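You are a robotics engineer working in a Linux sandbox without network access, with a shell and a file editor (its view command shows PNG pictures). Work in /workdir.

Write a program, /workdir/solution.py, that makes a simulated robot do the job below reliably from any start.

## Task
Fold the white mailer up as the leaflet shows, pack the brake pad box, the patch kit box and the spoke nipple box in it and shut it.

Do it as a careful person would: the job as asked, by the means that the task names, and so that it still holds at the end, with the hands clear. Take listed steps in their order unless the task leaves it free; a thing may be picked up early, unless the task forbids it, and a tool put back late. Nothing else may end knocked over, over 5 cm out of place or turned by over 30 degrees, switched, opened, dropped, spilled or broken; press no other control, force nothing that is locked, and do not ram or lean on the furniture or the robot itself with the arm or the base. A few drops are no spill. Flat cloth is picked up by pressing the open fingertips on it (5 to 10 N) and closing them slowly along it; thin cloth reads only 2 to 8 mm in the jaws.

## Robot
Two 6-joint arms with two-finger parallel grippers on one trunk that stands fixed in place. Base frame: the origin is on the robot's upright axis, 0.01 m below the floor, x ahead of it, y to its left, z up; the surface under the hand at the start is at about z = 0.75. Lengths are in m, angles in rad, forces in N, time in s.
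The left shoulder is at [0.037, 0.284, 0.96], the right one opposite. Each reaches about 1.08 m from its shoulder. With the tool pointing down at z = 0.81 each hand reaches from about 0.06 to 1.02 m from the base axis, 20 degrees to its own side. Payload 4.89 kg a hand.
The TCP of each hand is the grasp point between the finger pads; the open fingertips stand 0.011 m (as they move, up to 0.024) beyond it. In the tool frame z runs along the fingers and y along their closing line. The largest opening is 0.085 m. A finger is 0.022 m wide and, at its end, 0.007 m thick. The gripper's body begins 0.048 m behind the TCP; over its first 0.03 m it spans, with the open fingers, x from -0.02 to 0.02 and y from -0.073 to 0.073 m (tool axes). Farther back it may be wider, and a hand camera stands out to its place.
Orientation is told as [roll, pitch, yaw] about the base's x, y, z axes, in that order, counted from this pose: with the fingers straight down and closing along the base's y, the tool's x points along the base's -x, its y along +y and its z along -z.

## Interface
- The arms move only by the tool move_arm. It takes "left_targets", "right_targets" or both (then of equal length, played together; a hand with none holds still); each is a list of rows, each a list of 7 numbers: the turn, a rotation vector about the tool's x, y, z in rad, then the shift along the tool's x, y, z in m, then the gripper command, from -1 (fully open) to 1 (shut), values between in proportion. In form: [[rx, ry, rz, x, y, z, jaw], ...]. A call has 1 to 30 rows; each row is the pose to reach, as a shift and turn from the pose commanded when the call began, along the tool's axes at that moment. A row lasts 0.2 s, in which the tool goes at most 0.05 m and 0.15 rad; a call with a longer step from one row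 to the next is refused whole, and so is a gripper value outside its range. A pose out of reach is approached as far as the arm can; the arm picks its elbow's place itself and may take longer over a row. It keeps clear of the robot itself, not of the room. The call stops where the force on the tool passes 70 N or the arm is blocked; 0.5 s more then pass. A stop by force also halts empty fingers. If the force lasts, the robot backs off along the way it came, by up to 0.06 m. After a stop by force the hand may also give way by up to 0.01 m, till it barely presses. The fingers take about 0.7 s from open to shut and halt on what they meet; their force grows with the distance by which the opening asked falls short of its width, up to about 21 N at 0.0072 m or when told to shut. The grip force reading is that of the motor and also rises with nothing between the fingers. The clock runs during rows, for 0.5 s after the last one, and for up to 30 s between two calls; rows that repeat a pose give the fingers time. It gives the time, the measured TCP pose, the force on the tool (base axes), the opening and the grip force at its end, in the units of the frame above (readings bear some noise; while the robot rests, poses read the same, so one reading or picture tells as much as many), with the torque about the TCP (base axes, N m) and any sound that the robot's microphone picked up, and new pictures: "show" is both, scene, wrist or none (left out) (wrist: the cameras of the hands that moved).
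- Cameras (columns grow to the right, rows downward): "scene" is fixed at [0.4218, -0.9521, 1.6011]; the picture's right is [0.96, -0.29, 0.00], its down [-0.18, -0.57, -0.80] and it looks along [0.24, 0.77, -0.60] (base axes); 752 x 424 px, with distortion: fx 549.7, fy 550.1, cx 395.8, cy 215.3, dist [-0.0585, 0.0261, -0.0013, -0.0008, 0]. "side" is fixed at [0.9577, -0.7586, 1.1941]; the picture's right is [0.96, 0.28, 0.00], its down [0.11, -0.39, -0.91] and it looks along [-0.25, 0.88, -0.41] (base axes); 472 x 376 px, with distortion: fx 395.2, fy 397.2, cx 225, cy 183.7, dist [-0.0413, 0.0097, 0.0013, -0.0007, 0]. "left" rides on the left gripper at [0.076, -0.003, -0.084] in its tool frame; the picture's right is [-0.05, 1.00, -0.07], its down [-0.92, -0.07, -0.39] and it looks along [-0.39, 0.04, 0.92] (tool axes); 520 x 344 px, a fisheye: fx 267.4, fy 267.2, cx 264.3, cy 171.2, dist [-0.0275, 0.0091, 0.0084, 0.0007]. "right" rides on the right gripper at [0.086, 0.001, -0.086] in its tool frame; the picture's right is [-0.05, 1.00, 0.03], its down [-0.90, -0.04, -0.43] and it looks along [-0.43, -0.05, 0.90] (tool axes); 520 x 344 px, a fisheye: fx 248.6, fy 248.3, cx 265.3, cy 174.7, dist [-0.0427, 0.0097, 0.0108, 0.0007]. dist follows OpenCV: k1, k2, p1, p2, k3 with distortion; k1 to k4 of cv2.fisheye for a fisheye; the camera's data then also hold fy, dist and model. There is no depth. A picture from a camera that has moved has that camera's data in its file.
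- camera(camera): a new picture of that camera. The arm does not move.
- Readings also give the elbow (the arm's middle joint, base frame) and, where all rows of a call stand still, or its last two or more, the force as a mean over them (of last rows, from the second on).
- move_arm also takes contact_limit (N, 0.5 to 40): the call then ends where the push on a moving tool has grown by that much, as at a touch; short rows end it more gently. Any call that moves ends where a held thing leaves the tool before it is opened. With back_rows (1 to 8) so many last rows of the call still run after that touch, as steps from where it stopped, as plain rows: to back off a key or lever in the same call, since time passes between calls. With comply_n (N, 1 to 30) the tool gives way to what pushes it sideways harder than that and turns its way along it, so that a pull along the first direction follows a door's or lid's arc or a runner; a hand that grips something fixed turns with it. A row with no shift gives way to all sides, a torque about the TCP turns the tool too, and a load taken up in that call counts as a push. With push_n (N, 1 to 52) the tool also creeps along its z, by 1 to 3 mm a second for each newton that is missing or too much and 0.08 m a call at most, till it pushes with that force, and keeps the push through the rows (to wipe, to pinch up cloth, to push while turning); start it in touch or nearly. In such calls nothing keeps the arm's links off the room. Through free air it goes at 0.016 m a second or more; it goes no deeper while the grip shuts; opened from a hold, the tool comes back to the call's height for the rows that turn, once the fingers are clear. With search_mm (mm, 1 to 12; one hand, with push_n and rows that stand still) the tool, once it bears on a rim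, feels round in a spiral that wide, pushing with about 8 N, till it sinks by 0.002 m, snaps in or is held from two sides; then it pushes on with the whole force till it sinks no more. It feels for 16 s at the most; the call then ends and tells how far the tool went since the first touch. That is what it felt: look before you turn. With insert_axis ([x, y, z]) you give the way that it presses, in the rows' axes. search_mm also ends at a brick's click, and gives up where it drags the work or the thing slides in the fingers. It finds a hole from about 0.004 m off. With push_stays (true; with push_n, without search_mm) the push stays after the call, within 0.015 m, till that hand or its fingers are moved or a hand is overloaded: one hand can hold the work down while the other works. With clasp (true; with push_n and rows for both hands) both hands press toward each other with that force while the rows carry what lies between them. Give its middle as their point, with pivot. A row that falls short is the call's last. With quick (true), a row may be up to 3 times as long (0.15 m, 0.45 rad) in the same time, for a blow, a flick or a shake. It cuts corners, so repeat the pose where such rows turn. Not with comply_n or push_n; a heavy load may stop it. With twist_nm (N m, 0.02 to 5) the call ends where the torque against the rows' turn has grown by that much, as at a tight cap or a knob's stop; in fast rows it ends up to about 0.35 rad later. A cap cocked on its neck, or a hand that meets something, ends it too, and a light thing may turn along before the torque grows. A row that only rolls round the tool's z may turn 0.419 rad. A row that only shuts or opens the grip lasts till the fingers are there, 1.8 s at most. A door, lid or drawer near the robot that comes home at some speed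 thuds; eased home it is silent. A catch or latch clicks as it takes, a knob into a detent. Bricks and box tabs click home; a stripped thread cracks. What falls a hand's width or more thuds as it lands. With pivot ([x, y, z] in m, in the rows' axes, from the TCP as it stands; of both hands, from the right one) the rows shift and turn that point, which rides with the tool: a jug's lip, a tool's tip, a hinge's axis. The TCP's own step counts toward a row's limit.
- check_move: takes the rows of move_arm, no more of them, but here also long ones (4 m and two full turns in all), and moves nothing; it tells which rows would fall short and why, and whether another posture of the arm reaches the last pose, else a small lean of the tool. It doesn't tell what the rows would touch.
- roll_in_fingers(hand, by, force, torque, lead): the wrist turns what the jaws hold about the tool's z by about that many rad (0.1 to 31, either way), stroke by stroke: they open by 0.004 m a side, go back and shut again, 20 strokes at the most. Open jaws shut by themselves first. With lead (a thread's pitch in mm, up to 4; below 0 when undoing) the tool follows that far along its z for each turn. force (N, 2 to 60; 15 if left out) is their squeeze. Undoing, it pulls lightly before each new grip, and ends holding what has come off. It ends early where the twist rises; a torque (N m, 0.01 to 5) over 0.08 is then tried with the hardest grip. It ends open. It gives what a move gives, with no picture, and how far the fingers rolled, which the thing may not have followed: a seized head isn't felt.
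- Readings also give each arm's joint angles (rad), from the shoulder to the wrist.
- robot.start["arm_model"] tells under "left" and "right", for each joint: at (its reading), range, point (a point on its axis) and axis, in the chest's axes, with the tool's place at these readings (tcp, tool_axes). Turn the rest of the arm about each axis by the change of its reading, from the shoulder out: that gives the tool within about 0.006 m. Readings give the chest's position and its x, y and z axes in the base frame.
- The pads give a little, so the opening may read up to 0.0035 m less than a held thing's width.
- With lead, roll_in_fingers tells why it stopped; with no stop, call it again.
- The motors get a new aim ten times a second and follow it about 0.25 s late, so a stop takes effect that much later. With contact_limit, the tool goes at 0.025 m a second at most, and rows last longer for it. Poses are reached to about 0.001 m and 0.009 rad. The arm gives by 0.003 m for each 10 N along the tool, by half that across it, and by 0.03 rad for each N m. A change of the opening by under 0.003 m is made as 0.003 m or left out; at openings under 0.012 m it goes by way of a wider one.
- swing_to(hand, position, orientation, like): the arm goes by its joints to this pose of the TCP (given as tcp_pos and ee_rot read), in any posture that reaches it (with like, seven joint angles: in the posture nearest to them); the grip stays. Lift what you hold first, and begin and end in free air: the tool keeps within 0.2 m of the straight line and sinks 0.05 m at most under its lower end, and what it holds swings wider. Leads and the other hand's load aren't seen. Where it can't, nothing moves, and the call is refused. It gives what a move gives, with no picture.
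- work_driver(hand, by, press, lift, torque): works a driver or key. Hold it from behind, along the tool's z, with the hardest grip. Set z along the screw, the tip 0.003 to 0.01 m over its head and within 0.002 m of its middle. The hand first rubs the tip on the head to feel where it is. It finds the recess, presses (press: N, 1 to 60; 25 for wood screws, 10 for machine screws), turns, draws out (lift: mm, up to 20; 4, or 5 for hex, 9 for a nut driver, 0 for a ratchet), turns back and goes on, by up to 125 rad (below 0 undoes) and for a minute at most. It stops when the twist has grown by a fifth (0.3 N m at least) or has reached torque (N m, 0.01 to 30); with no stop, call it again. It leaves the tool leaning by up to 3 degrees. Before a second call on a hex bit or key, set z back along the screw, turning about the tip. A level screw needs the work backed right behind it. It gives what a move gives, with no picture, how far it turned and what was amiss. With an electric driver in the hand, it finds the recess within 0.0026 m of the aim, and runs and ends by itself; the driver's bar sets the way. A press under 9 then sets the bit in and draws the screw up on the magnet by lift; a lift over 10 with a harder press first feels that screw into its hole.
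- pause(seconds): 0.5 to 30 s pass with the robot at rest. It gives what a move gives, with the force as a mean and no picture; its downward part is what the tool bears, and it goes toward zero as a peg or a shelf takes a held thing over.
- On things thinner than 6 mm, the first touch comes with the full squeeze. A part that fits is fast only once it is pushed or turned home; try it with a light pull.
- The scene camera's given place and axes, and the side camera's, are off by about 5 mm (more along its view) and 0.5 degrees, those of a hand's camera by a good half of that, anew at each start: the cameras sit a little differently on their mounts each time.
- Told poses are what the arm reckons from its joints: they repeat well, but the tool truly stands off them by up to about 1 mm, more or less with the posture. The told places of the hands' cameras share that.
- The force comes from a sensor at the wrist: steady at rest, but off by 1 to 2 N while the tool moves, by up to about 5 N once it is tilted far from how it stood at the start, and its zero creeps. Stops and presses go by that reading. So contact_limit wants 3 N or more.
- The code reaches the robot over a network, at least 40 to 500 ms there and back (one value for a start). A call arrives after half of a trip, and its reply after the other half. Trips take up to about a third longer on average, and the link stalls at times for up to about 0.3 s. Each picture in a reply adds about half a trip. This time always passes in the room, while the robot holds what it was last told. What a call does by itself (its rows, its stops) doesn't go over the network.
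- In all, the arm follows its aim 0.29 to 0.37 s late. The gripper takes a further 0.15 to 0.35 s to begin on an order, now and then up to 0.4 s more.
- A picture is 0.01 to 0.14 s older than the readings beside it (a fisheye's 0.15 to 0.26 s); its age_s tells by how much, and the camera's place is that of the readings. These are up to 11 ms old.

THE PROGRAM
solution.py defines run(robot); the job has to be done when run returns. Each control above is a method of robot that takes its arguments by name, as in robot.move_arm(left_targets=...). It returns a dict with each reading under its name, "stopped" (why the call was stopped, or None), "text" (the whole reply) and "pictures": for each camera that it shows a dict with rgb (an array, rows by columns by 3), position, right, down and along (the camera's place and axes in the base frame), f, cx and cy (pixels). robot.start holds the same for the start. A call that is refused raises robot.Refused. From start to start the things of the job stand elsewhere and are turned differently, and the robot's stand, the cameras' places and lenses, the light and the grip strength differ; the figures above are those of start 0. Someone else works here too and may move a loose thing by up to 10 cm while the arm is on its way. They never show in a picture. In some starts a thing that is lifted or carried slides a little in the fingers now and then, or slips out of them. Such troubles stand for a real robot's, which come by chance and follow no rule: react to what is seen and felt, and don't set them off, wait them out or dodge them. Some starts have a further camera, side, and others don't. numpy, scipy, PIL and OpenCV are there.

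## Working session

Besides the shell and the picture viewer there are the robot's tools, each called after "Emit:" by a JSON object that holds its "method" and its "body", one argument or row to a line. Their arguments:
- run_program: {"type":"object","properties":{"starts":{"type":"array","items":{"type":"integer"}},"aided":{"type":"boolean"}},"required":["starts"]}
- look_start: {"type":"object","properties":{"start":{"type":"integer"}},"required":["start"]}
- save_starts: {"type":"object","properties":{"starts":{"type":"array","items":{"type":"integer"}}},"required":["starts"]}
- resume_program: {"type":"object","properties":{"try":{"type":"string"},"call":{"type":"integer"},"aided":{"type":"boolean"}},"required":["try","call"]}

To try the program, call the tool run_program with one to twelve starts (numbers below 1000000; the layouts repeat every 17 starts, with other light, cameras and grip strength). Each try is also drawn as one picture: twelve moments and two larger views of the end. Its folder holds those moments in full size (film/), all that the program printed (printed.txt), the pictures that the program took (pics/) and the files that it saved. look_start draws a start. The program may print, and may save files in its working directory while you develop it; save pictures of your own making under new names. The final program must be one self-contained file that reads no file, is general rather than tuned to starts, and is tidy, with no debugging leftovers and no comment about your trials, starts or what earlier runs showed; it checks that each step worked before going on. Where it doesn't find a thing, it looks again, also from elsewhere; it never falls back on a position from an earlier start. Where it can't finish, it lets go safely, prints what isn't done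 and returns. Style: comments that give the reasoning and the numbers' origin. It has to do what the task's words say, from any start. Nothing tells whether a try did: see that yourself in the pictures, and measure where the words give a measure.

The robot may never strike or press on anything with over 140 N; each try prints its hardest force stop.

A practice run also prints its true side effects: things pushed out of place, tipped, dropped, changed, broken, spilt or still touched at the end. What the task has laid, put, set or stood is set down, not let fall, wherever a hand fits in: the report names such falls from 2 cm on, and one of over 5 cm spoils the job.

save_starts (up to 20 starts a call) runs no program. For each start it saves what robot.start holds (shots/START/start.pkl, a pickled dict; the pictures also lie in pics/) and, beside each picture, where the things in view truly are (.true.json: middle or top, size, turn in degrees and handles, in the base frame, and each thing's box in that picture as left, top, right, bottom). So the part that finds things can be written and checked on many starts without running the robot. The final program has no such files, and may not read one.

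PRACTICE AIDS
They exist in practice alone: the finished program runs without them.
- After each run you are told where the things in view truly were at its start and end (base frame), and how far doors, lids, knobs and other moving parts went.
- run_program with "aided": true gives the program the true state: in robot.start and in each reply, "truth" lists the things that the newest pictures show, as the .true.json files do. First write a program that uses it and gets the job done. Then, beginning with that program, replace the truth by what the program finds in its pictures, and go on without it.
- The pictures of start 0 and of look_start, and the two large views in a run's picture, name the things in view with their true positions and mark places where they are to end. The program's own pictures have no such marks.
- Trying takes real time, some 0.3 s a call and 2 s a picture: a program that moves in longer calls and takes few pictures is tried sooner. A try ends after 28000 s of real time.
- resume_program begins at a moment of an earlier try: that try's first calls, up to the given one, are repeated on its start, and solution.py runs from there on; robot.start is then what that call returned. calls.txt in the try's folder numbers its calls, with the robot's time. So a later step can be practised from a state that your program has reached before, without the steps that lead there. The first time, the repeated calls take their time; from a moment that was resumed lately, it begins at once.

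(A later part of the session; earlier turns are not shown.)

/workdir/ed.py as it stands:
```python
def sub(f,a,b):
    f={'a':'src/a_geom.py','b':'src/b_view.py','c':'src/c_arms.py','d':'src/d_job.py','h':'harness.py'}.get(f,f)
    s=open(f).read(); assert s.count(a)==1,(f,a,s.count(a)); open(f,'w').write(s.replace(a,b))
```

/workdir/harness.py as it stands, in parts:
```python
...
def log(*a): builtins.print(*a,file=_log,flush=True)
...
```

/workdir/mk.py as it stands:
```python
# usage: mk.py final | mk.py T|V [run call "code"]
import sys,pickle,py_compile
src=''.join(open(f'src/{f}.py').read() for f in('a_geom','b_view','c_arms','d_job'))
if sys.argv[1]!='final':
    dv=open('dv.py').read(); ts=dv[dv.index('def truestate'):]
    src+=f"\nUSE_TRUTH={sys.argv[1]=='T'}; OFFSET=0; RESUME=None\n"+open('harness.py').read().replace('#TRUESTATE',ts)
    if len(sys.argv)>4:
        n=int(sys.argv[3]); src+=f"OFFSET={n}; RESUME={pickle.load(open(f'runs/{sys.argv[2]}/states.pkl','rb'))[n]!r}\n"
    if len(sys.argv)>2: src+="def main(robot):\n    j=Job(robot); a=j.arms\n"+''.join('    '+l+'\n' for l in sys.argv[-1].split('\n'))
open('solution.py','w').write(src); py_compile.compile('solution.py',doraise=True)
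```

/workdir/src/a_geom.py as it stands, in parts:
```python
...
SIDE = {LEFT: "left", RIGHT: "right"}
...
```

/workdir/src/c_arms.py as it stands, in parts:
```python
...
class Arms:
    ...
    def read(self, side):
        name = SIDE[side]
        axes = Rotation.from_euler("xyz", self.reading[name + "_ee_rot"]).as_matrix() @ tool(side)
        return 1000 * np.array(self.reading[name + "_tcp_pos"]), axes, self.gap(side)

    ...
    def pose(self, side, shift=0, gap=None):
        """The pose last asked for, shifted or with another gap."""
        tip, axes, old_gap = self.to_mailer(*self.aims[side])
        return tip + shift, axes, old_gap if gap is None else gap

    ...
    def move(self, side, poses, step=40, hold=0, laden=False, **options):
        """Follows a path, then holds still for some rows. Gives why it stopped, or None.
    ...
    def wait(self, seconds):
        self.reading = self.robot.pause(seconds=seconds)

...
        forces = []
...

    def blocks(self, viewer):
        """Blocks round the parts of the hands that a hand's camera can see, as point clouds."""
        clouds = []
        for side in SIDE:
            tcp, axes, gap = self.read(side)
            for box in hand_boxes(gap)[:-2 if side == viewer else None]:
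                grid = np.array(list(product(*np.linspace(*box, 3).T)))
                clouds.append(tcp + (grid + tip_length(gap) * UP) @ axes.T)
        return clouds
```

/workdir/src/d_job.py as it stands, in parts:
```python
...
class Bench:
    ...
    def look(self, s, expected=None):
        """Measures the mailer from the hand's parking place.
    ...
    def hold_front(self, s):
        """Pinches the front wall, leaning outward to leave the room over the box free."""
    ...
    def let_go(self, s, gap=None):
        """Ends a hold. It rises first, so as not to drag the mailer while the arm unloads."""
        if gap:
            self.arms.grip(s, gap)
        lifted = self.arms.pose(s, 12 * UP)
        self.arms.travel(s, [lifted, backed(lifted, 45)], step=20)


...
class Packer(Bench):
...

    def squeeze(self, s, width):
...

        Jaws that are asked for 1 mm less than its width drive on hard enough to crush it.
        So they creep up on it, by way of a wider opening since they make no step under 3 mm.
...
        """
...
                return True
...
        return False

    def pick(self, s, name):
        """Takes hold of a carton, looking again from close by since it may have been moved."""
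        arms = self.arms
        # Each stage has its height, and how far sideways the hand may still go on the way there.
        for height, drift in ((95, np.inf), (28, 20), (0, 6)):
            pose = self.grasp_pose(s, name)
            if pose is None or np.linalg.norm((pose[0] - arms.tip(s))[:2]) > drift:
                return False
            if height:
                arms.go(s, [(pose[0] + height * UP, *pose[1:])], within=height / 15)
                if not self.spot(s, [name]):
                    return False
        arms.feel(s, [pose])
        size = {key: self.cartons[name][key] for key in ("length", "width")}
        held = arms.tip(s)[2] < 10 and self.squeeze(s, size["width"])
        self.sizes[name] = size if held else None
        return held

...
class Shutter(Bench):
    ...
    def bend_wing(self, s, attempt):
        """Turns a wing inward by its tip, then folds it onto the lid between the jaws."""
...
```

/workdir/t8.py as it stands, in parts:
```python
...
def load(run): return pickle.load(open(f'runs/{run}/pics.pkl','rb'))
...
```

Emit:
{"method": "run_program", "body": {
  "starts": [400941,202954,592219,828126],
  "aided": true
}}

```text
start 400941: the program ran to its end; ended at 952 s after 423 calls; force stops 0; side effects: none; picture: runs/075_start400941/film.png
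truly, at the start (base frame, m): white mailer middle [0.432, 0.057, 0.732], turned -105.0 degrees; brake pad box middle [0.389, 0.396, 0.739], turned -99.0 degrees; white mailer inside top [0.436, 0.056, 0.733], turned -105.0 degrees; patch kit box middle [0.492, -0.264, 0.738], turned -90.0 degrees; spoke nipple box middle [0.619, -0.265, 0.739], turned -56.0 degrees; white mailer left inner wall middle [0.483, 0.248, 0.732], turned to 0.0 degrees (shut 90.0, open 0.0); white mailer left wall top middle [0.474, 0.214, 0.732], turned to 0.0 degrees (shut 90.0, open 0.0); white mailer left back ear middle [0.546, 0.146, 0.732], turned to 0.0 degrees (shut 90.0, open 0.0); white mailer left outer wall middle [0.465, 0.179, 0.732], turned to -0.0 degrees (shut 90.0, open 0.0); white mailer left lid wing middle [0.63, 0.115, 0.732], turned to 0.0 degrees (shut 90.0, open 0.0); white mailer left front ear middle [0.377, 0.191, 0.732], turned to -0.0 degrees (shut 90.0, open 0.0); white mailer back wall middle [0.519, 0.034, 0.732], turned to -0.0 degrees (shut 90.0, open 0.0); white mailer right lid wing middle [0.576, -0.09, 0.732], turned to 0.0 degrees (shut 90.0, open 0.0); mailer leaflet middle [0.867, 0.135, 0.863], turned -101.0 degrees; white mailer lid middle [0.603, 0.012, 0.732], turned to -0.0 degrees (shut 90.0, open 0.0); white mailer front wall middle [0.347, 0.08, 0.732], turned to 0.0 degrees (shut 90.0, open 0.0)
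truly, at the end (base frame, m): white mailer middle [0.432, 0.057, 0.732], turned -105.0 degrees; brake pad box middle [0.389, 0.396, 0.739], turned -99.0 degrees; white mailer inside top [0.436, 0.056, 0.733], turned -105.0 degrees; patch kit box middle [0.492, -0.265, 0.738], turned -90.0 degrees; spoke nipple box middle [0.618, -0.264, 0.739], turned -56.0 degrees; white mailer right lid wing middle [0.576, -0.09, 0.732], turned to 0.0 degrees (shut 90.0, open 0.0); white mailer left inner wall middle [0.483, 0.248, 0.732], turned to 0.0 degrees (shut 90.0, open 0.0); white mailer left wall top middle [0.474, 0.214, 0.732], turned to 0.0 degrees (shut 90.0, open 0.0); white mailer left front ear middle [0.377, 0.191, 0.732], turned to -0.0 degrees (shut 90.0, open 0.0); orange t-shirt middle [0.749, -0.453, 0.76], its own corners (two of the hem, then the upper outer ends) [[0.669, -0.443, 0.732], [0.742, -0.483, 0.735], [0.748, -0.54, 0.731], [0.682, -0.373, 0.731]], the middle of its top edge [0.849, -0.465, 0.739], 18% lying open; white mailer right back ear middle [0.488, -0.076, 0.732], turned to 0.0 degrees (shut 90.0, open 0.0); white mailer left outer wall middle [0.465, 0.179, 0.732], turned to -0.0 degrees (shut 90.0, open 0.0); white mailer tuck flap middle [0.684, -0.009, 0.732], turned to -0.0 degrees (shut 90.0, open 0.0); white mailer right inner wall middle [0.382, -0.133, 0.732], turned to 0.0 degrees (shut 90.0, open 0.0); white mailer lid middle [0.603, 0.012, 0.732], turned to -0.0 degrees (shut 90.0, open 0.0); white mailer right wall top middle [0.391, -0.099, 0.732], turned to 0.0 degrees (shut 90.0, open 0.0)
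truly, parts that move: white mailer left inner wall turns from 90 (shut) to 0 (open) degrees: 0 at the start, 0 to 0 on the way, 0 at the end; white mailer left wall top turns from 90 (shut) to 0 (open) degrees: 0 at the start, 0 to 0 on the way, 0 at the end; white mailer left back ear turns from 90 (shut) to 0 (open) degrees: 0 at the start, 0 to 0 on the way, 0 at the end; white mailer left outer wall turns from 90 (shut) to 0 (open) degrees: -0 at the start, -0 to -0 on the way, -0 at the end; white mailer left lid wing turns from 90 (shut) to 0 (open) degrees: 0 at the start, 0 to 0 on the way, 0 at the end; white mailer left front ear turns from 90 (shut) to 0 (open) degrees: -0 at the start, -0 to -0 on the way, -0 at the end; white mailer back wall turns from 90 (shut) to 0 (open) degrees: -0 at the start, -0 to -0 on the way, -0 at the end; white mailer right lid wing turns from 90 (shut) to 0 (open) degrees: 0 at the start, 0 to 0 on the way, 0 at the end

start 202954: the program ran to its end; ended at 765 s after 423 calls; force stops 0; side effects: none; picture: runs/075_start202954/film.png
truly, at the start (base frame, m): white mailer middle [0.704, 0.06, 0.744], turned -99.0 degrees; brake pad box middle [0.871, 0.329, 0.751], turned -3.0 degrees; white mailer inside top [0.708, 0.059, 0.745], turned -99.0 degrees; patch kit box middle [0.562, -0.2, 0.75], turned -128.0 degrees; spoke nipple box middle [0.661, -0.278, 0.751], turned -135.0 degrees; white mailer left front ear middle [0.634, 0.187, 0.744], turned to -0.0 degrees (shut 90.0, open 0.0); white mailer left inner wall middle [0.733, 0.255, 0.744], turned to 0.0 degrees (shut 90.0, open 0.0); white mailer left wall top middle [0.728, 0.22, 0.744], turned to 0.0 degrees (shut 90.0, open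 0.0); white mailer left outer wall middle [0.723, 0.185, 0.744], turned to -0.0 degrees (shut 90.0, open 0.0); white mailer right inner wall middle [0.675, -0.135, 0.744], turned to 0.0 degrees (shut 90.0, open 0.0); white mailer front wall middle [0.616, 0.073, 0.744], turned to 0.0 degrees (shut 90.0, open 0.0); white mailer right wall top middle [0.68, -0.1, 0.744], turned to 0.0 degrees (shut 90.0, open 0.0); white mailer left back ear middle [0.808, 0.161, 0.744], turned to 0.0 degrees (shut 90.0, open 0.0); white mailer right front ear middle [0.6, -0.041, 0.744], turned to -0.0 degrees (shut 90.0, open 0.0); white mailer right outer wall middle [0.685, -0.065, 0.744], turned to -0.0 degrees (shut 90.0, open 0.0); white mailer right back ear middle [0.774, -0.067, 0.744], turned to 0.0 degrees (shut 90.0, open 0.0)
truly, at the end (base frame, m): white mailer middle [0.704, 0.06, 0.744], turned -99.0 degrees; brake pad box middle [0.871, 0.329, 0.751], turned -3.0 degrees; white mailer inside top [0.708, 0.059, 0.745], turned -99.0 degrees; patch kit box middle [0.561, -0.2, 0.75], turned -128.0 degrees; spoke nipple box middle [0.661, -0.277, 0.751], turned -135.0 degrees; white mailer right inner wall middle [0.675, -0.135, 0.744], turned to 0.0 degrees (shut 90.0, open 0.0); white mailer left inner wall middle [0.733, 0.255, 0.744], turned to 0.0 degrees (shut 90.0, open 0.0); white mailer left wall top middle [0.728, 0.22, 0.744], turned to 0.0 degrees (shut 90.0, open 0.0); white mailer left back ear middle [0.808, 0.161, 0.744], turned to 0.0 degrees (shut 90.0, open 0.0); white mailer right wall top middle [0.68, -0.1, 0.744], turned to 0.0 degrees (shut 90.0, open 0.0); white mailer left lid wing middle [0.894, 0.139, 0.744], turned to 0.0 degrees (shut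 90.0, open 0.0); white mailer left outer wall middle [0.723, 0.185, 0.744], turned to -0.0 degrees (shut 90.0, open 0.0); white mailer right outer wall middle [0.685, -0.065, 0.744], turned to -0.0 degrees (shut 90.0, open 0.0); white mailer right back ear middle [0.774, -0.067, 0.744], turned to 0.0 degrees (shut 90.0, open 0.0); white mailer right front ear middle [0.6, -0.041, 0.744], turned to -0.0 degrees (shut 90.0, open 0.0); orange t-shirt middle [0.615, -0.547, 0.773], its own corners (two of the hem, then the upper outer ends) [[0.561, -0.488, 0.744], [0.59, -0.565, 0.747], [0.558, -0.612, 0.744], [0.617, -0.442, 0.744]], the middle of its top edge [0.684, -0.621, 0.751], 18% lying open
truly, parts that move: white mailer left front ear turns from 90 (shut) to 0 (open) degrees: -0 at the start, -0 to -0 on the way, -0 at the end; white mailer left inner wall turns from 90 (shut) to 0 (open) degrees: 0 at the start, 0 to 0 on the way, 0 at the end; white mailer left wall top turns from 90 (shut) to 0 (open) degrees: 0 at the start, 0 to 0 on the way, 0 at the end; white mailer left outer wall turns from 90 (shut) to 0 (open) degrees: -0 at the start, -0 to -0 on the way, -0 at the end; white mailer right inner wall turns from 90 (shut) to 0 (open) degrees: 0 at the start, 0 to 0 on the way, 0 at the end; white mailer front wall turns from 90 (shut) to 0 (open) degrees: 0 at the start, 0 to 0 on the way, 0 at the end; white mailer right wall top turns from 90 (shut) to 0 (open) degrees: 0 at the start, 0 to 0 on the way, 0 at the end; white mailer left back ear turns from 90 (shut) to 0 (open) degrees: 0 at the start, 0 to 0 on the way, 0 at the end

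start 592219: the program ran to its end; ended at 829 s after 400 calls; force stops 0; side effects: none; picture: runs/075_start592219/film.png
truly, at the start (base frame, m): white mailer middle [0.395, -0.101, 0.744], turned -58.0 degrees; brake pad box middle [0.42, 0.211, 0.75], turned -86.0 degrees; white mailer inside top [0.398, -0.099, 0.745], turned -58.0 degrees; patch kit box middle [0.381, -0.386, 0.751], turned -85.0 degrees; spoke nipple box middle [0.473, -0.386, 0.75], turned -131.0 degrees; white mailer tuck flap middle [0.615, 0.037, 0.744], turned to -0.0 degrees (shut 90.0, open 0.0); white mailer lid middle [0.544, -0.008, 0.744], turned to -0.0 degrees (shut 90.0, open 0.0); white mailer right lid wing middle [0.601, -0.098, 0.744], turned to 0.0 degrees (shut 90.0, open 0.0); white mailer left lid wing middle [0.488, 0.082, 0.744], turned to 0.0 degrees (shut 90.0, open 0.0); white mailer back wall middle [0.47, -0.054, 0.744], turned to -0.0 degrees (shut 90.0, open 0.0); white mailer right back ear middle [0.53, -0.152, 0.744], turned to 0.0 degrees (shut 90.0, open 0.0); white mailer left back ear middle [0.408, 0.043, 0.744], turned to 0.0 degrees (shut 90.0, open 0.0); mailer leaflet middle [0.826, -0.138, 0.875], turned -98.0 degrees; white mailer right outer wall middle [0.461, -0.208, 0.744], turned to -0.0 degrees (shut 90.0, open 0.0); orange t-shirt middle [0.565, -0.674, 0.772], its own corners (two of the hem, then the upper outer ends) [[0.49, -0.644, 0.744], [0.55, -0.701, 0.747], [0.543, -0.757, 0.743], [0.521, -0.579, 0.743]], the middle of its top edge [0.659, -0.71, 0.751], 18% lying open; white mailer left outer wall middle [0.328, 0.006, 0.744], turned to -0.0 degrees (shut 90.0, open 0.0)
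truly, at the end (base frame, m): white mailer middle [0.395, -0.101, 0.744], turned -58.0 degrees; brake pad box middle [0.42, 0.211, 0.75], turned -86.0 degrees; white mailer inside top [0.398, -0.099, 0.745], turned -58.0 degrees; patch kit box middle [0.383, -0.386, 0.751], turned -86.0 degrees; spoke nipple box middle [0.47, -0.389, 0.75], turned -131.0 degrees; white mailer right inner wall middle [0.499, -0.268, 0.744], turned to 0.0 degrees (shut 90.0, open 0.0); white mailer left lid wing middle [0.488, 0.082, 0.744], turned to 0.0 degrees (shut 90.0, open 0.0); white mailer right wall top middle [0.48, -0.238, 0.744], turned to 0.0 degrees (shut 90.0, open 0.0); white mailer right front ear middle [0.381, -0.245, 0.744], turned to -0.0 degrees (shut 90.0, open 0.0); white mailer left back ear middle [0.408, 0.043, 0.744], turned to 0.0 degrees (shut 90.0, open 0.0); white mailer right outer wall middle [0.461, -0.208, 0.744], turned to -0.0 degrees (shut 90.0, open 0.0); white mailer left inner wall middle [0.29, 0.066, 0.744], turned to 0.0 degrees (shut 90.0, open 0.0); white mailer left wall top middle [0.309, 0.036, 0.744], turned to -0.0 degrees (shut 90.0, open 0.0); white mailer left outer wall middle [0.328, 0.006, 0.744], turned to -0.0 degrees (shut 90.0, open 0.0); white mailer right back ear middle [0.53, -0.152, 0.744], turned to 0.0 degrees (shut 90.0, open 0.0); white mailer lid middle [0.544, -0.008, 0.744], turned to -0.0 degrees (shut 90.0, open 0.0)
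truly, parts that move: white mailer tuck flap turns from 90 (shut) to 0 (open) degrees: -0 at the start, -0 to -0 on the way, -0 at the end; white mailer lid turns from 90 (shut) to 0 (open) degrees: -0 at the start, -0 to -0 on the way, -0 at the end; white mailer right lid wing turns from 90 (shut) to 0 (open) degrees: 0 at the start, 0 to 0 on the way, 0 at the end; white mailer left lid wing turns from 90 (shut) to 0 (open) degrees: 0 at the start, 0 to 0 on the way, 0 at the end; white mailer back wall turns from 90 (shut) to 0 (open) degrees: -0 at the start, -0 to -0 on the way, -0 at the end; white mailer right back ear turns from 90 (shut) to 0 (open) degrees: 0 at the start, 0 to 0 on the way, 0 at the end; white mailer left back ear turns from 90 (shut) to 0 (open) degrees: 0 at the start, 0 to 0 on the way, 0 at the end; white mailer right outer wall turns from 90 (shut) to 0 (open) degrees: -0 at the start, -0 to -0 on the way, -0 at the end

start 828126: the program ran to its end; ended at 872 s after 427 calls; force stops 0; side effects: none; picture: runs/075_start828126/film.png
truly, at the start (base frame, m): white mailer middle [0.646, -0.029, 0.745], turned -109.0 degrees; brake pad box middle [0.636, 0.342, 0.752], turned 27.0 degrees; white mailer inside top [0.65, -0.031, 0.746], turned -109.0 degrees; patch kit box middle [0.664, -0.325, 0.751], turned -103.0 degrees; spoke nipple box middle [0.771, -0.307, 0.752], turned -95.0 degrees; white mailer left inner wall middle [0.712, 0.157, 0.745], turned to 0.0 degrees (shut 90.0, open 0.0); white mailer left wall top middle [0.7, 0.123, 0.745], turned to 0.0 degrees (shut 90.0, open 0.0); white mailer left outer wall middle [0.688, 0.09, 0.745], turned to -0.0 degrees (shut 90.0, open 0.0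); white mailer left front ear middle [0.602, 0.108, 0.745], turned to -0.0 degrees (shut 90.0, open 0.0); white mailer left back ear middle [0.767, 0.05, 0.745], turned to 0.0 degrees (shut 90.0, open 0.0); white mailer right inner wall middle [0.58, -0.215, 0.745], turned to 0.0 degrees (shut 90.0, open 0.0); white mailer right wall top middle [0.592, -0.182, 0.745], turned to 0.0 degrees (shut 90.0, open 0.0); white mailer right back ear middle [0.69, -0.167, 0.745], turned to 0.0 degrees (shut 90.0, open 0.0); white mailer right outer wall middle [0.604, -0.148, 0.745], turned to -0.0 degrees (shut 90.0, open 0.0); white mailer front wall middle [0.563, 0.0, 0.745], turned to 0.0 degrees (shut 90.0, open 0.0); white mailer right lid wing middle [0.777, -0.188, 0.745], turned to 0.0 degrees (shut 90.0, open 0.0)
truly, at the end (base frame, m): white mailer middle [0.646, -0.029, 0.745], turned -109.0 degrees; brake pad box middle [0.636, 0.343, 0.752], turned 27.0 degrees; white mailer inside top [0.65, -0.031, 0.746], turned -109.0 degrees; patch kit box middle [0.664, -0.325, 0.751], turned -103.0 degrees; spoke nipple box middle [0.771, -0.306, 0.752], turned -95.0 degrees; white mailer right lid wing middle [0.777, -0.188, 0.745], turned to 0.0 degrees (shut 90.0, open 0.0); white mailer right back ear middle [0.69, -0.167, 0.745], turned to 0.0 degrees (shut 90.0, open 0.0); white mailer left inner wall middle [0.712, 0.157, 0.745], turned to 0.0 degrees (shut 90.0, open 0.0); white mailer right inner wall middle [0.58, -0.215, 0.745], turned to 0.0 degrees (shut 90.0, open 0.0); white mailer right wall top middle [0.592, -0.182, 0.745], turned to 0.0 degrees (shut 90.0, open 0.0); white mailer lid middle [0.813, -0.088, 0.745], turned to -0.0 degrees (shut 90.0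, open 0.0); white mailer left wall top middle [0.7, 0.123, 0.745], turned to 0.0 degrees (shut 90.0, open 0.0); white mailer tuck flap middle [0.891, -0.116, 0.745], turned to -0.0 degrees (shut 90.0, open 0.0); white mailer right outer wall middle [0.604, -0.148, 0.745], turned to -0.0 degrees (shut 90.0, open 0.0); white mailer left front ear middle [0.602, 0.108, 0.745], turned to -0.0 degrees (shut 90.0, open 0.0); orange t-shirt middle [0.906, -0.534, 0.774], its own corners (two of the hem, then the upper outer ends) [[0.828, -0.516, 0.745], [0.896, -0.563, 0.748], [0.898, -0.619, 0.745], [0.847, -0.447, 0.745]], the middle of its top edge [1.005, -0.554, 0.752], 18% lying open
truly, parts that move: white mailer left inner wall turns from 90 (shut) to 0 (open) degrees: 0 at the start, 0 to 0 on the way, 0 at the end; white mailer left wall top turns from 90 (shut) to 0 (open) degrees: 0 at the start, 0 to 0 on the way, 0 at the end; white mailer left outer wall turns from 90 (shut) to 0 (open) degrees: -0 at the start, -0 to -0 on the way, -0 at the end; white mailer left front ear turns from 90 (shut) to 0 (open) degrees: -0 at the start, -0 to -0 on the way, -0 at the end; white mailer left back ear turns from 90 (shut) to 0 (open) degrees: 0 at the start, 0 to 0 on the way, 0 at the end; white mailer right inner wall turns from 90 (shut) to 0 (open) degrees: 0 at the start, 0 to 0 on the way, 0 at the end; white mailer right wall top turns from 90 (shut) to 0 (open) degrees: 0 at the start, 0 to 0 on the way, 0 at the end; white mailer right back ear turns from 90 (shut) to 0 (open) degrees: 0 at the start, 0 to 0 on the way, 0 at the end
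```

```bash
cd /workdir && grep -h PROBE runs/075_*/log.txt
```

```text
PROBE strength 28.7
PROBE b | d1.00 1.0 | d1.12 1.7 0.0[-12.2 t0] 0.0[-11.9 t0] 0.0[-12.0 t0] 0.1[-11.4 t0] | d1.38 2.0 | d1.38 2.0 | d1.38 1.6 | d1.38 1.4 | d1.38 1.2 | d1.38 1.5 | d1.38 1.6 
PROBE p | d0.75 1.3 | d0.75 1.2 0.6[0.1 t0] 0.3[-0.5 t1] 0.2[-11.5 t0] 0.3[-12.4 t0] | d0.88 1.2 | d0.88 1.2 | d0.88 1.3 | d0.88 1.3 | d0.88 1.4 | d0.88 1.2 | d0.88 1.5 
PROBE s | d0.25 1.8 | d0.25 1.8 0.0[-12.5 t0] 0.1[-11.4 t0] 0.0[-11.6 t0] 0.1[-11.3 t0] | d0.50 1.6 | d0.50 1.6 | d0.50 1.8 | d0.50 1.3 | d0.50 1.8 | d0.50 1.5 | d0.50 1.9 
PROBE strength 16.4
PROBE b | d0.25 1.0 | d0.62 1.4 0.6[-0.9 t0] 0.3[-12.5 t0] 0.1[-12.0 t0] 0.1[-12.7 t0] | d0.62 1.6 | d0.62 0.9 | d0.62 1.0 | d0.62 0.8 | d0.62 0.9 | d0.62 1.0 | d0.62 0.8 
PROBE p | d1.12 1.0 | d1.12 1.2 1.1[0.0 t0] 0.4[-2.0 t2] 0.5[-0.5 t0] 0.0[-11.9 t0] | d1.12 1.1 | d1.12 0.9 | d1.12 1.0 | d1.12 1.3 | d1.12 1.1 | d1.12 1.3 | d1.12 0.8 
PROBE s | d0.75 1.2 | d0.88 1.4 0.9[0.1 t0] 0.2[-12.3 t0] 0.4[-11.6 t0] 0.1[-12.0 t0] | d0.88 1.3 | d0.88 1.4 | d0.88 1.3 | d0.88 1.2 | d0.88 1.1 | d0.88 1.4 | d0.88 1.3 
PROBE strength 61.0
PROBE b | d0.75 5.1 | d0.75 4.6 1.9[1.0 t0] 1.2[0.1 t0] 0.3[0.7 t0] 0.3[-9.5 t2] | d0.75 4.2 | d0.75 3.6 | d0.75 3.9 | d0.75 3.7 | d0.75 3.8 | d0.75 3.9 | d0.75 4.1 
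PROBE p | d0.50 2.4 | d0.75 3.2 1.9[-0.7 t11] 0.1[-12.2 t0] 0.1[-11.6 t0] 0.1[-11.5 t0] 
PROBE s | d0.25 2.6 | d0.62 3.4 1.9[-0.0 t0] 0.6[0.6 t0] 0.5[-12.4 t0] 0.4[-12.0 t0] | d0.62 12.2 | d0.62 4.1 | d0.62 4.0 | d0.62 3.6 | d0.62 3.4 | d0.62 3.9 | d0.62 4.1 
PROBE strength 46.3
PROBE b | d0.88 3.1 | d1.12 3.9 1.9[0.1 t0] 1.1[-0.1 t0] 0.6[-0.3 t0] 0.1[-1.7 t1] | d1.12 3.8 | d1.12 4.1 | d1.12 3.2 | d1.12 4.0 | d1.12 3.8 | d1.12 4.0 | d1.12 3.5 
PROBE p | d0.62 3.2 | d0.88 4.5 2.3[-0.1 t0] 1.5[-0.6 t0] 0.9[-0.1 t0] 0.5[0.5 t0] | d0.88 3.8 | d0.88 3.4 | d0.88 3.9 | d0.88 4.3 | d0.88 3.6 | d0.88 4.0 | d0.88 4.2 
PROBE s | d0.25 3.5 | d0.50 4.5 2.1[0.2 t0] 1.1[-0.0 t0] 1.0[0.2 t0] 0.9[-0.0 t0] | d0.50 4.0 | d0.50 4.0 | d0.50 4.0 | d0.50 3.7 | d0.50 4.0 | d0.50 3.8 | d0.50 4.0 
```

```bash
cd /workdir && cat ed.py && python3 - <<'EOF'
from ed import sub
s=open('src/d_job.py').read()
i=s.index('    def squeeze(self, s, width):'); k=s.index('    def pick(self, s, name):')
sub('d',s[i:k],'''    def squeeze(self, s, width):
        """Closes on a carton with 0.7 to 4 N, which carries its weight of 0.2 to 0.5 N.

        Jaws that are asked for 1 mm less than its width drive on hard enough to crush it.
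        So they creep up on it, by way of a wider opening since they make no step under 3 mm.
        They go in whole mm from where they last halted, so a touch that is too light to hold
        is given time to fade: what is left of it would add to the next step.
        """
        arms, gap = self.arms, width + 2.25
        while gap > width - 3.5:
            arms.move(s, [arms.pose(s, gap=gap + 4.5)] * 3 + [arms.pose(s, gap=gap)], hold=1)
            force = arms.grip_force(s)
            if force > 0.68:
                return True
            gap -= 0.05 if force > 0.17 else 0.25
        return False

''')
sub('c','''    def blocks(self, viewer):''','''    def grip_force(self, side):
        """A mean, since one reading is off by 0.1 N with empty jaws and by 0.35 N under load."""
        forces = []
        while len(forces) < (8 if max(forces, default=0) > 0.3 else 2):
            self.wait(0.5)
            forces.append(self.reading[SIDE[side] + "_grip_force"])
        return np.mean(forces)

    def blocks(self, viewer):''')
EOF
W=150 ./lg 069_start779321 305 372
```

```text
def sub(f,a,b):
    f={'a':'src/a_geom.py','b':'src/b_view.py','c':'src/c_arms.py','d':'src/d_job.py','h':'harness.py'}.get(f,f)
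    s=open(f).read(); assert s.count(a)==1,(f,a,s.count(a)); open(f,'w').write(s.replace(a,b))
[305] bend_flap:1401 l[108.8 24.4 159.3] F[-0.3 -5.8 5.2] g2.6/40 Lid=-32 T=117 
[306] bend_flap:1403 l[43.1 24.7 182.7] F[-1. -2.7 -0.5] g2.6/40 Lid=1 T=65 
[307] bend_flap:1404 l[43. 24.4 182.9] F[-1.8 -1.5 -2.1] g30.0/0 Lid=-2 T=62 
[308] travel:631 l[-8.3 57. 205.5] F[-1.2 -1.9 -2.3] g30.0/0 
[309] travel:631 l[-43.4 199.4 190.8] F[1. 1.2 1.7] g85.1/0 
 LOOK 310 bend_flap:1406 1s q0.35 Lid=-3 T=63 d[0.3 -0.1 0.2] ERR[-0.1 -0.6 -0.2] lfE:92/90 rT:87/93
[311] travel:631 l[40. 220.2 199.8] F[0.7 1.9 2.5] g39.6/0 
[312] bend_wing:1430 l[58.5 97.1 114.2] F[1.5 2.3 3.7] g39.6/0 
[313] bend_wing:1431 l[58.8 97.4 114.1] F[2. 2.3 3.3] g2.6/40 
[314] bend_wing:1432 l[45.5 84. 115.9] F[-1.6 -1.9 -4.4] g2.6/40 lW=85 
[315] bend_wing:1433 l[48.7 92.2 115.6] F[0.3 0.2 1.3] g2.6/39 lW=48 
[316] bend_wing:1434 l[48.8 92. 115.2] F[-1. -0.3 -0.8] g30.0/0 lW=43 patch=[5 -55 13]-0/1 
[317] travel:631 l[8.5 130.8 148.1] F[-0.7 -0.8 -1.1] g30.0/0 B=91 
[318] bend_wing:1436 l[71.2 125.6 113.8] F[1.2 2.4 3.4] g42.2/0 
[319] bend_wing:1437 l[45.7 85. 115.6] F[1.4 4. 3.2] g42.2/0 lW=96 
[320] bend_wing:1439 l[55.2 44.6 114.7] F[0.3 2.4 4.7] g15.2/1 Lid=-4 lW=164 
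[321] bend_wing:1442 l[27.1 44.3 116.7] F[1.7 2.7 3.7] g72.9/0 Lid=-2 lW=88 
[322] travel:631 l[29.3 124.1 159.2] F[1.1 1.8 3.1] g72.9/0 
[323] travel:631 l[-42.9 199.4 189.2] F[1.3 1.8 1.3] g83.5/0 
 LOOK 324 bend_wing:1444 1s q0.37 Lid=-3 lW=86 d[-0.2 0.1 0.3] ERR[-0.3 -0.3 -0.1] lfE:92/90 rT:87/93 rI:84/86
[325] let_go:841 r[-56.6 -21. 39.2] F[-0.6 1.9 -3.9] g34.7/0 brake=[3 51 11]-0/0 spoke=[2 0 11]-0/0 
[326] travel:631 r[-56.3 -47. 87.9] F[-0.9 2.3 -5.2] g34.7/0 
[327] travel:631 r[-38.6 -200.4 190.1] F[0.1 2.2 -3.2] g85.1/0 
 LOOK 328 shut:1511 1s q0.32 d[0.6 -0.4 -0.3] ERR[0.3 -0.7 -0.2] lfE:92/90 rT:87/93 rI:84/86
[329] hold_front:824 l[-57.1 73.4 111.2] F[1.3 2.4 2. ] g40.3/0 
[330] hold_front:825 l[-56.8 21.4 38.2] F[1.2 2.6 2.1] g40.3/0 white=[3 1 2]-1/0 brake=[6 52 11]-1/0 spoke=[5 2 11]-1/0 
[331] hold_front:826 l[-56.8 21.5 38.3] F[1.1 2.5 2.1] g2.6/40 white=[0 2 2]-0/0 brake=[2 53 12]-1/0 spoke=[2 2 12]-1/0 
[332] hold_front:828 l[-56.2 22.1 38.8] F[1.1 2. 2.2] g2.6/40 patch=[4 -52 12]-0/1 
[333] travel:631 r[-37.3 -200.3 190.3] F[-0.3 1.5 -3.3] g85.1/0 
 LOOK 334 shut:1506 1s q0.31 Lid=-6 d[1. 2.1 -0.5] ERR[1. -0.3 -0.3] lfE:92/90 rT:86/93 rI:84/86
[335] travel:631 r[40.1 -220.3 199.8] F[-1.5 2.4 -6.3] g39.6/0 
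[336] bend_wing:1430 r[61.3 -96.6 114.2] F[-1.6 2. -7.1] g39.6/0 
[337] bend_wing:1431 r[61.5 -96.5 113.2] F[-1.6 2.4 -7.4] g2.6/40 
[338] bend_wing:1432 r[48. -83.5 115.7] F[-1.4 1.1 2.9] g2.6/40 Lid=-5 rW=85 
[339] bend_wing:1433 r[51.3 -91.8 115.8] F[-2.5 4.2 1.9] g2.6/40 rW=48 
[340] bend_wing:1434 r[50.5 -92.3 115.3] F[-1.3 2.8 -1.6] g30.0/0 rW=43 
[341] travel:631 r[12.2 -131.2 149.8] F[-0.4 2.5 -2.3] g30.0/0 
[342] bend_wing:1436 r[74.1 -125.1 113.5] F[-1.6 2.1 -7.2] g41.9/0 
[343] bend_wing:1437 r[47.8 -85.6 116. ] F[-2. 0.2 -8.4] g41.9/0 rW=92 white=[-1 2 3]1/1 brake=[0 53 12]1/1 spoke=[2 2 12]1/1 
[344] bend_wing:1439 r[57.4 -45.2 115.1] F[-2.3 0.6 -8.2] g14.9/1 Lid=-7 rW=163 
[345] bend_wing:1442 r[29. -45. 119.] F[-2.2 1.9 -7.6] g72.9/0 rW=88 
[346] travel:631 r[34. -124.4 160. ] F[-2.2 2.7 -7.4] g72.9/0 
[347] travel:631 r[-35.2 -201.7 190.6] F[0.3 1.7 -3.6] g85.1/0 
 LOOK 348 bend_wing:1444 1s q0.34 Lid=-7 rW=86 d[-0.4 0.8 0.3] ERR[0.5 0.1 -0.3] lfE:92/90 lO:93/90 lT:90/93 lI:83/86 rT:86/93 rI:84/86
[349] let_go:841 l[-57.1 19.8 39.1] F[1.2 1.9 2.3] g34.7/0 
[350] travel:631 l[-57. 45.5 88.2] F[1.3 1.8 2.1] g34.7/0 lW=79 brake=[3 52 11]0/0 
[351] travel:631 l[-43.4 198.2 190.4] F[1.1 1.2 1.8] g85.1/0 
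 LOOK 352 shut:1511 0s q0.34 d[-0.6 0.9 -0.6] ERR[-0.7 0.4 -0.4] lfE:92/90 lW:85/79 lT:90/93 lI:83/86 rT:85/93 rI:83/86
[354] pin:815 r[-0.6 -95.4 131.8] F[-0.8 1.3 -2.6] g85.1/0 
[355] pin:816 r[-0.3 -95.1 71.6] F[-0.3 1.6 -2.8] g85.1/0 
[356] pin:817 r[0.1 -95.2 67.8] F[-6. 1.3 24.1] g85.5/1 
[357] close_lid:1466 l[35.2 0.9 161.3] F[0.7 0.7 0.5] g85.1/0 
[358] close_lid:1467 l[-35.9 5.1 150.5] F[20.6 25.5 49.4] g86.8/5 Lid=22 lT=97 white=[-19 3 2]11/0 brake=[-27 54 12]11/0 patch=[-4 -49 12]11/0 spoke=[
[359] close_lid:1469 l[-29.6 3.8 149.9] F[-5.4 22.3 37.2] g86.8/41 lT=95 rfE=91 white=[-21 2 3]13/1 brake=[-33 53 14]14/1 patch=[-5 -49 13]13/1 spoke=
[360] close_lid:1471 l[-9.6 4.9 147.3] F[-3.1 8.2 14.5] g80.5/16 Lid=20 T=77 white=[-13 1 2]11/0 brake=[-24 51 12]12/0 patch=[1 -53 12]11/0 spoke=[-12
[361] close_lid:1472 l[-12.9 -0.6 108.5] F[24.6 8. 54. ] g65.3/45 Lid=22 T=109 white=[-18 -4 2]13/0 brake=[-31 47 12]13/0 patch=[-3 -56 12]13/0 spoke=
[362] close_lid:1475 l[-20.6 -1. 119.3] F[4.4 12.5 54.7] g80.9/45 Lid=20 T=89 
[363] press_lid:1480 l[-16.4 -0.5 118.1] F[4. 5.4 16.1] g66.0/18 Lid=8 T=110 white=[-33 -7 2]14/0 brake=[-46 45 11]16/0 patch=[-16 -60 12]15/0 spoke=[
[365] travel:631 l[-17.7 -1.4 120.7] F[6.1 0.6 -1.2] g66.3/17 Lid=6 white=[-36 -7 3]15/1 brake=[-49 44 13]16/1 patch=[-18 -61 13]15/1 spoke=[-33 -6 13
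[366] travel:631 l[-18.1 -2.1 189.4] F[1. -0.3 -2.2] g62.7/4 B=87 Lid=-30 white=[7 11 48]9/38 brake=[-19 58 49]8/38 patch=[-4 -49 40]5/38 spoke=[-18 5
[367] travel:631 r[0.6 -119.6 119.2] F[-0.7 1.4 -3. ] g85.1/0 Lid=-15 white=[-18 6 52]9/22 brake=[-43 53 59]7/22 patch=[-29 -55 50]7/22 spoke=[-43 0 5
[368] travel:631 r[-33.8 -200.6 189.8] F[-0.1 2.4 -3. ] g85.1/0 
[369] travel:631 l[-45.2 198.3 191.4] F[1.2 0.9 1.4] g85.1/0 B=89 Lid=-2 T=62 white=[-17 57 2]19/0 brake=[-48 101 11]19/0 patch=[-16 2 12]19/0 spoke=[
 LOOK 370 shut_lid:1496 2s q0.39 Lid=-2 T=62 d[-15.8 58.4 18.6] ERR[-0.7 0.6 0.1] lfE:92/90 lW:82/78 lT:89/94 lI:83/85 rT:85/93
[371] pin:815 r[-0.7 -95.8 131.4] F[-0.3 0.6 -3.6] g85.1/0 
[372] pin:816 r[0.2 -96.7 72.4] F[-0.7 1.7 -3.1] g85.1/0 
```

```bash
cd /workdir && for d in runs/069_*; do echo -n "${d#runs/069_start}: "; grep -E "^\[" $d/log.txt | awk '/bend_flap/{f=1} f' | grep -o -E "^\[[0-9|]+\] [a-z_]+|[lr]W=-?[0-9]+" | awk '/^\[/{t=$2; next} {printf "%s(%s) ", $0, substr(t,1,2)}' | sed -E 's/[lr]W=([0-6]?[0-9])\(be\) //g'; echo; done
```

```text
123770: lW=85(be) lW=95(be) lW=164(be) lW=89(be) rW=85(be) rW=94(be) rW=164(be) rW=88(be) lW=86(tr) lW=88(cl) 
20: lW=86(be) lW=94(be) lW=164(be) lW=89(be) rW=84(be) rW=93(be) rW=164(be) rW=88(be) lW=84(tr) lW=88(cl) 
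202954: lW=85(be) lW=95(be) lW=164(be) lW=89(be) rW=85(be) rW=91(be) rW=164(be) rW=89(be) lW=85(tr) lW=88(cl) 
27: lW=85(be) lW=95(be) lW=164(be) lW=90(be) rW=85(be) rW=92(be) rW=163(be) rW=89(be) lW=88(tr) 
31: lW=86(be) lW=95(be) lW=164(be) lW=89(be) rW=85(be) rW=94(be) rW=168(be) rW=91(be) lW=86(tr) lW=88(cl) 
382480: lW=84(be) lW=93(be) lW=162(be) lW=88(be) rW=85(be) rW=93(be) rW=164(be) rW=89(be) lW=84(tr) lW=88(cl) 
400941: 
58557: lW=85(be) lW=92(be) lW=164(be) lW=88(be) rW=85(be) rW=94(be) rW=164(be) rW=88(be) lW=86(le) lW=80(tr) lW=88(cl) 
691173: lW=85(be) lW=94(be) lW=163(be) lW=89(be) rW=85(be) rW=95(be) rW=164(be) rW=91(be) lW=84(tr) lW=88(cl) 
779321: lW=85(be) lW=96(be) lW=164(be) lW=88(be) rW=85(be) rW=92(be) rW=163(be) rW=88(be) lW=79(tr) lW=77(cl) lW=79(cl) lW=88(tr) 
909846: lW=84(be) lW=91(be) lW=165(be) lW=89(be) rW=85(be) rW=94(be) rW=162(be) rW=90(be) lW=86(le) lW=82(tr) lW=88(cl) 
91285: lW=85(be) lW=94(be) lW=163(be) lW=88(be) rW=85(be) rW=93(be) rW=162(be) rW=87(be) rW=89(cl) 
```

```bash
cd /workdir && cp -r src old/src_ctx11a && python3 - <<'EOF'
from ed import sub
sub('d','''(38, 15 - 3.5 * attempt))],
                  step=5, hold=4)
''','''(38, WG - 3.5 * attempt))],
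                  step=5, hold=4)
        arms.wait(WH)
''')
EOF
cat > xw.txt <<'EOF'
global WG,WH
def watch(s,tag):
    t0=a.reading['time']; o=[]; k='white mailer '+SIDE[s]+' lid wing'
    for dt in (0,15,15,30,30,30,30,30):
        if dt: a.wait(dt)
        j.look(s,{SIDE[s]+' wing':(60,88,108)}); o.append(f"{a.reading['time']-t0:.0f}:{SPY.T[k]['now']:.1f}/{j.mailer[SIDE[s]+' wing']:.0f}"+'?'*(k not in SPY.seen))
    log('PROBE',tag,' '.join(o))
WG,WH=15,20; j.bend_wing(1,0); watch(1,'15/20')
j.let_go(-1,35); j.look(-1); j.hold_front(1); j.look(-1,{"lid": (-30, j.mailer["lid"], 15)})
WG,WH=15,.5; j.bend_wing(-1,0); watch(-1,'15/.5')
WG,WH=15,.5; j.bend_wing(-1,0); watch(-1,'15/.5')
WG,WH=11,.5; j.bend_wing(-1,0); watch(-1,'11/.5')
WG,WH=11,20; j.bend_wing(-1,0); watch(-1,'11/20')
EOF
python3 mk.py V 069_start779321 310 "$(cat xw.txt)"
```

```text
(no output)
```

Emit:
{"method": "resume_program", "body": {
  "try": "069_start779321",
  "call": 310,
  "aided": true
}}

```text
start 779321: the program ran to its end; ended at 1909 s after 182 calls; force stops 0; side effects: mailer front is still touched; picture: runs/076_start779321/film.png
truly, at the start (base frame, m): white mailer middle [0.395, -0.101, 0.744], turned -58.0 degrees; brake pad box middle [0.42, 0.211, 0.75], turned -86.0 degrees; white mailer inside top [0.398, -0.099, 0.745], turned -58.0 degrees; patch kit box middle [0.381, -0.386, 0.751], turned -85.0 degrees; spoke nipple box middle [0.473, -0.386, 0.75], turned -131.0 degrees; white mailer lid middle [0.544, -0.008, 0.744], turned to -0.0 degrees (shut 90.0, open 0.0); white mailer tuck flap middle [0.615, 0.037, 0.744], turned to -0.0 degrees (shut 90.0, open 0.0); white mailer left lid wing middle [0.488, 0.082, 0.744], turned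 to 0.0 degrees (shut 90.0, open 0.0); white mailer back wall middle [0.47, -0.054, 0.744], turned to -0.0 degrees (shut 90.0, open 0.0); white mailer right lid wing middle [0.601, -0.098, 0.744], turned to 0.0 degrees (shut 90.0, open 0.0); white mailer left back ear middle [0.408, 0.043, 0.744], turned to 0.0 degrees (shut 90.0, open 0.0); white mailer right back ear middle [0.53, -0.152, 0.744], turned to 0.0 degrees (shut 90.0, open 0.0); white mailer right inner wall middle [0.499, -0.268, 0.744], turned to 0.0 degrees (shut 90.0, open 0.0); white mailer right wall top middle [0.48, -0.238, 0.744], turned to 0.0 degrees (shut 90.0, open 0.0); mailer leaflet middle [0.826, -0.138, 0.875], turned -98.0 degrees; white mailer left outer wall middle [0.328, 0.006, 0.744], turned to -0.0 degrees (shut 90.0, open 0.0)
truly, at the end (base frame, m): white mailer middle [0.519, -0.081, 0.744], turned -91.0 degrees; brake pad box middle [0.523, -0.03, 0.754], turned -1.0 degrees; white mailer inside top [0.523, -0.081, 0.746], turned -91.0 degrees; patch kit box middle [0.522, -0.136, 0.754], turned 179.0 degrees; spoke nipple box middle [0.522, -0.081, 0.754], turned 179.0 degrees; white mailer front wall middle [0.462, -0.08, 0.777], turned to 89.8 degrees (shut 90.0, open 0.0); white mailer left front ear middle [0.489, 0.009, 0.776], turned to 89.5 degrees (shut 90.0, open 0.0); white mailer left wall top middle [0.521, 0.009, 0.809], turned to 92.5 degrees (shut 90.0, open 0.0); white mailer left inner wall middle [0.521, 0.005, 0.777], turned to 86.9 degrees (shut 90.0, open 0.0); white mailer left outer wall middle [0.521, 0.012, 0.777], turned to 89.6 degrees (shut 90.0, open 0.0); white mailer left back ear middle [0.552, 0.008, 0.775], turned to 89.5 degrees (shut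 90.0, open 0.0); white mailer back wall middle [0.575, -0.082, 0.777], turned to 90.4 degrees (shut 90.0, open 0.0); white mailer left lid wing middle [0.557, -0.003, 0.866], turned to 96.8 degrees (shut 90.0, open 0.0); white mailer right front ear middle [0.486, -0.171, 0.776], turned to 89.5 degrees (shut 90.0, open 0.0); white mailer right inner wall middle [0.518, -0.168, 0.777], turned to 86.8 degrees (shut 90.0, open 0.0); white mailer right wall top middle [0.518, -0.172, 0.809], turned to 92.5 degrees (shut 90.0, open 0.0)
truly, parts that move: white mailer lid turns from 90 (shut) to 0 (open) degrees: -0 at the start, -57.4 to 12.2 on the way, -4.6 at the end; white mailer tuck flap turns from 90 (shut) to 0 (open) degrees: -0 at the start, -0.9 to 116.8 on the way, 61.2 at the end; white mailer left lid wing turns from 90 (shut) to 0 (open) degrees: 0 at the start, -0.4 to 163.7 on the way, 96.8 at the end; white mailer back wall turns from 90 (shut) to 0 (open) degrees: -0 at the start, -0 to 92.4 on the way, 90.4 at the end; white mailer right lid wing turns from 90 (shut) to 0 (open) degrees: 0 at the start, -0.7 to 168.5 on the way, 100.7 at the end; white mailer left back ear turns from 90 (shut) to 0 (open) degrees: 0 at the start, -27.8 to 156.2 on the way, 89.5 at the end; white mailer right back ear turns from 90 (shut) to 0 (open) degrees: 0 at the start, -27.8 to 157.5 on the way, 89.5 at the end; white mailer right inner wall turns from 90 (shut) to 0 (open) degrees: 0 at the start, 0 to 109 on the way, 86.8 at the end
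```

```bash
cd /workdir && grep -h PROBE runs/076_*/log.txt
```

```text
PROBE 15/20 2:97.5/95? 20:97.5/95? 38:97.5/95? 71:97.5/95? 103:97.5/95? 136:97.5/95? 169:97.5/95? 201:97.5/95?
PROBE 15/.5 2:91.3/90? 20:91.3/90? 38:91.3/90? 71:91.3/90? 103:91.3/89? 136:91.3/90? 169:91.3/89? 202:91.3/90?
PROBE 15/.5 2:95.2/93? 20:95.2/93? 38:95.2/93? 70:95.2/93? 103:95.2/93? 136:95.2/92? 169:95.2/94? 201:95.2/93?
PROBE 11/.5 2:98.4/97? 20:98.4/96? 38:98.4/96? 70:98.4/96? 103:98.4/96? 136:98.4/96? 169:98.4/96? 201:98.4/97?
PROBE 11/20 2:100.7/98? 20:100.7/98? 38:100.7/98? 70:100.7/97? 103:100.7/97? 136:100.7/98? 168:100.7/98? 201:100.7/98?
```

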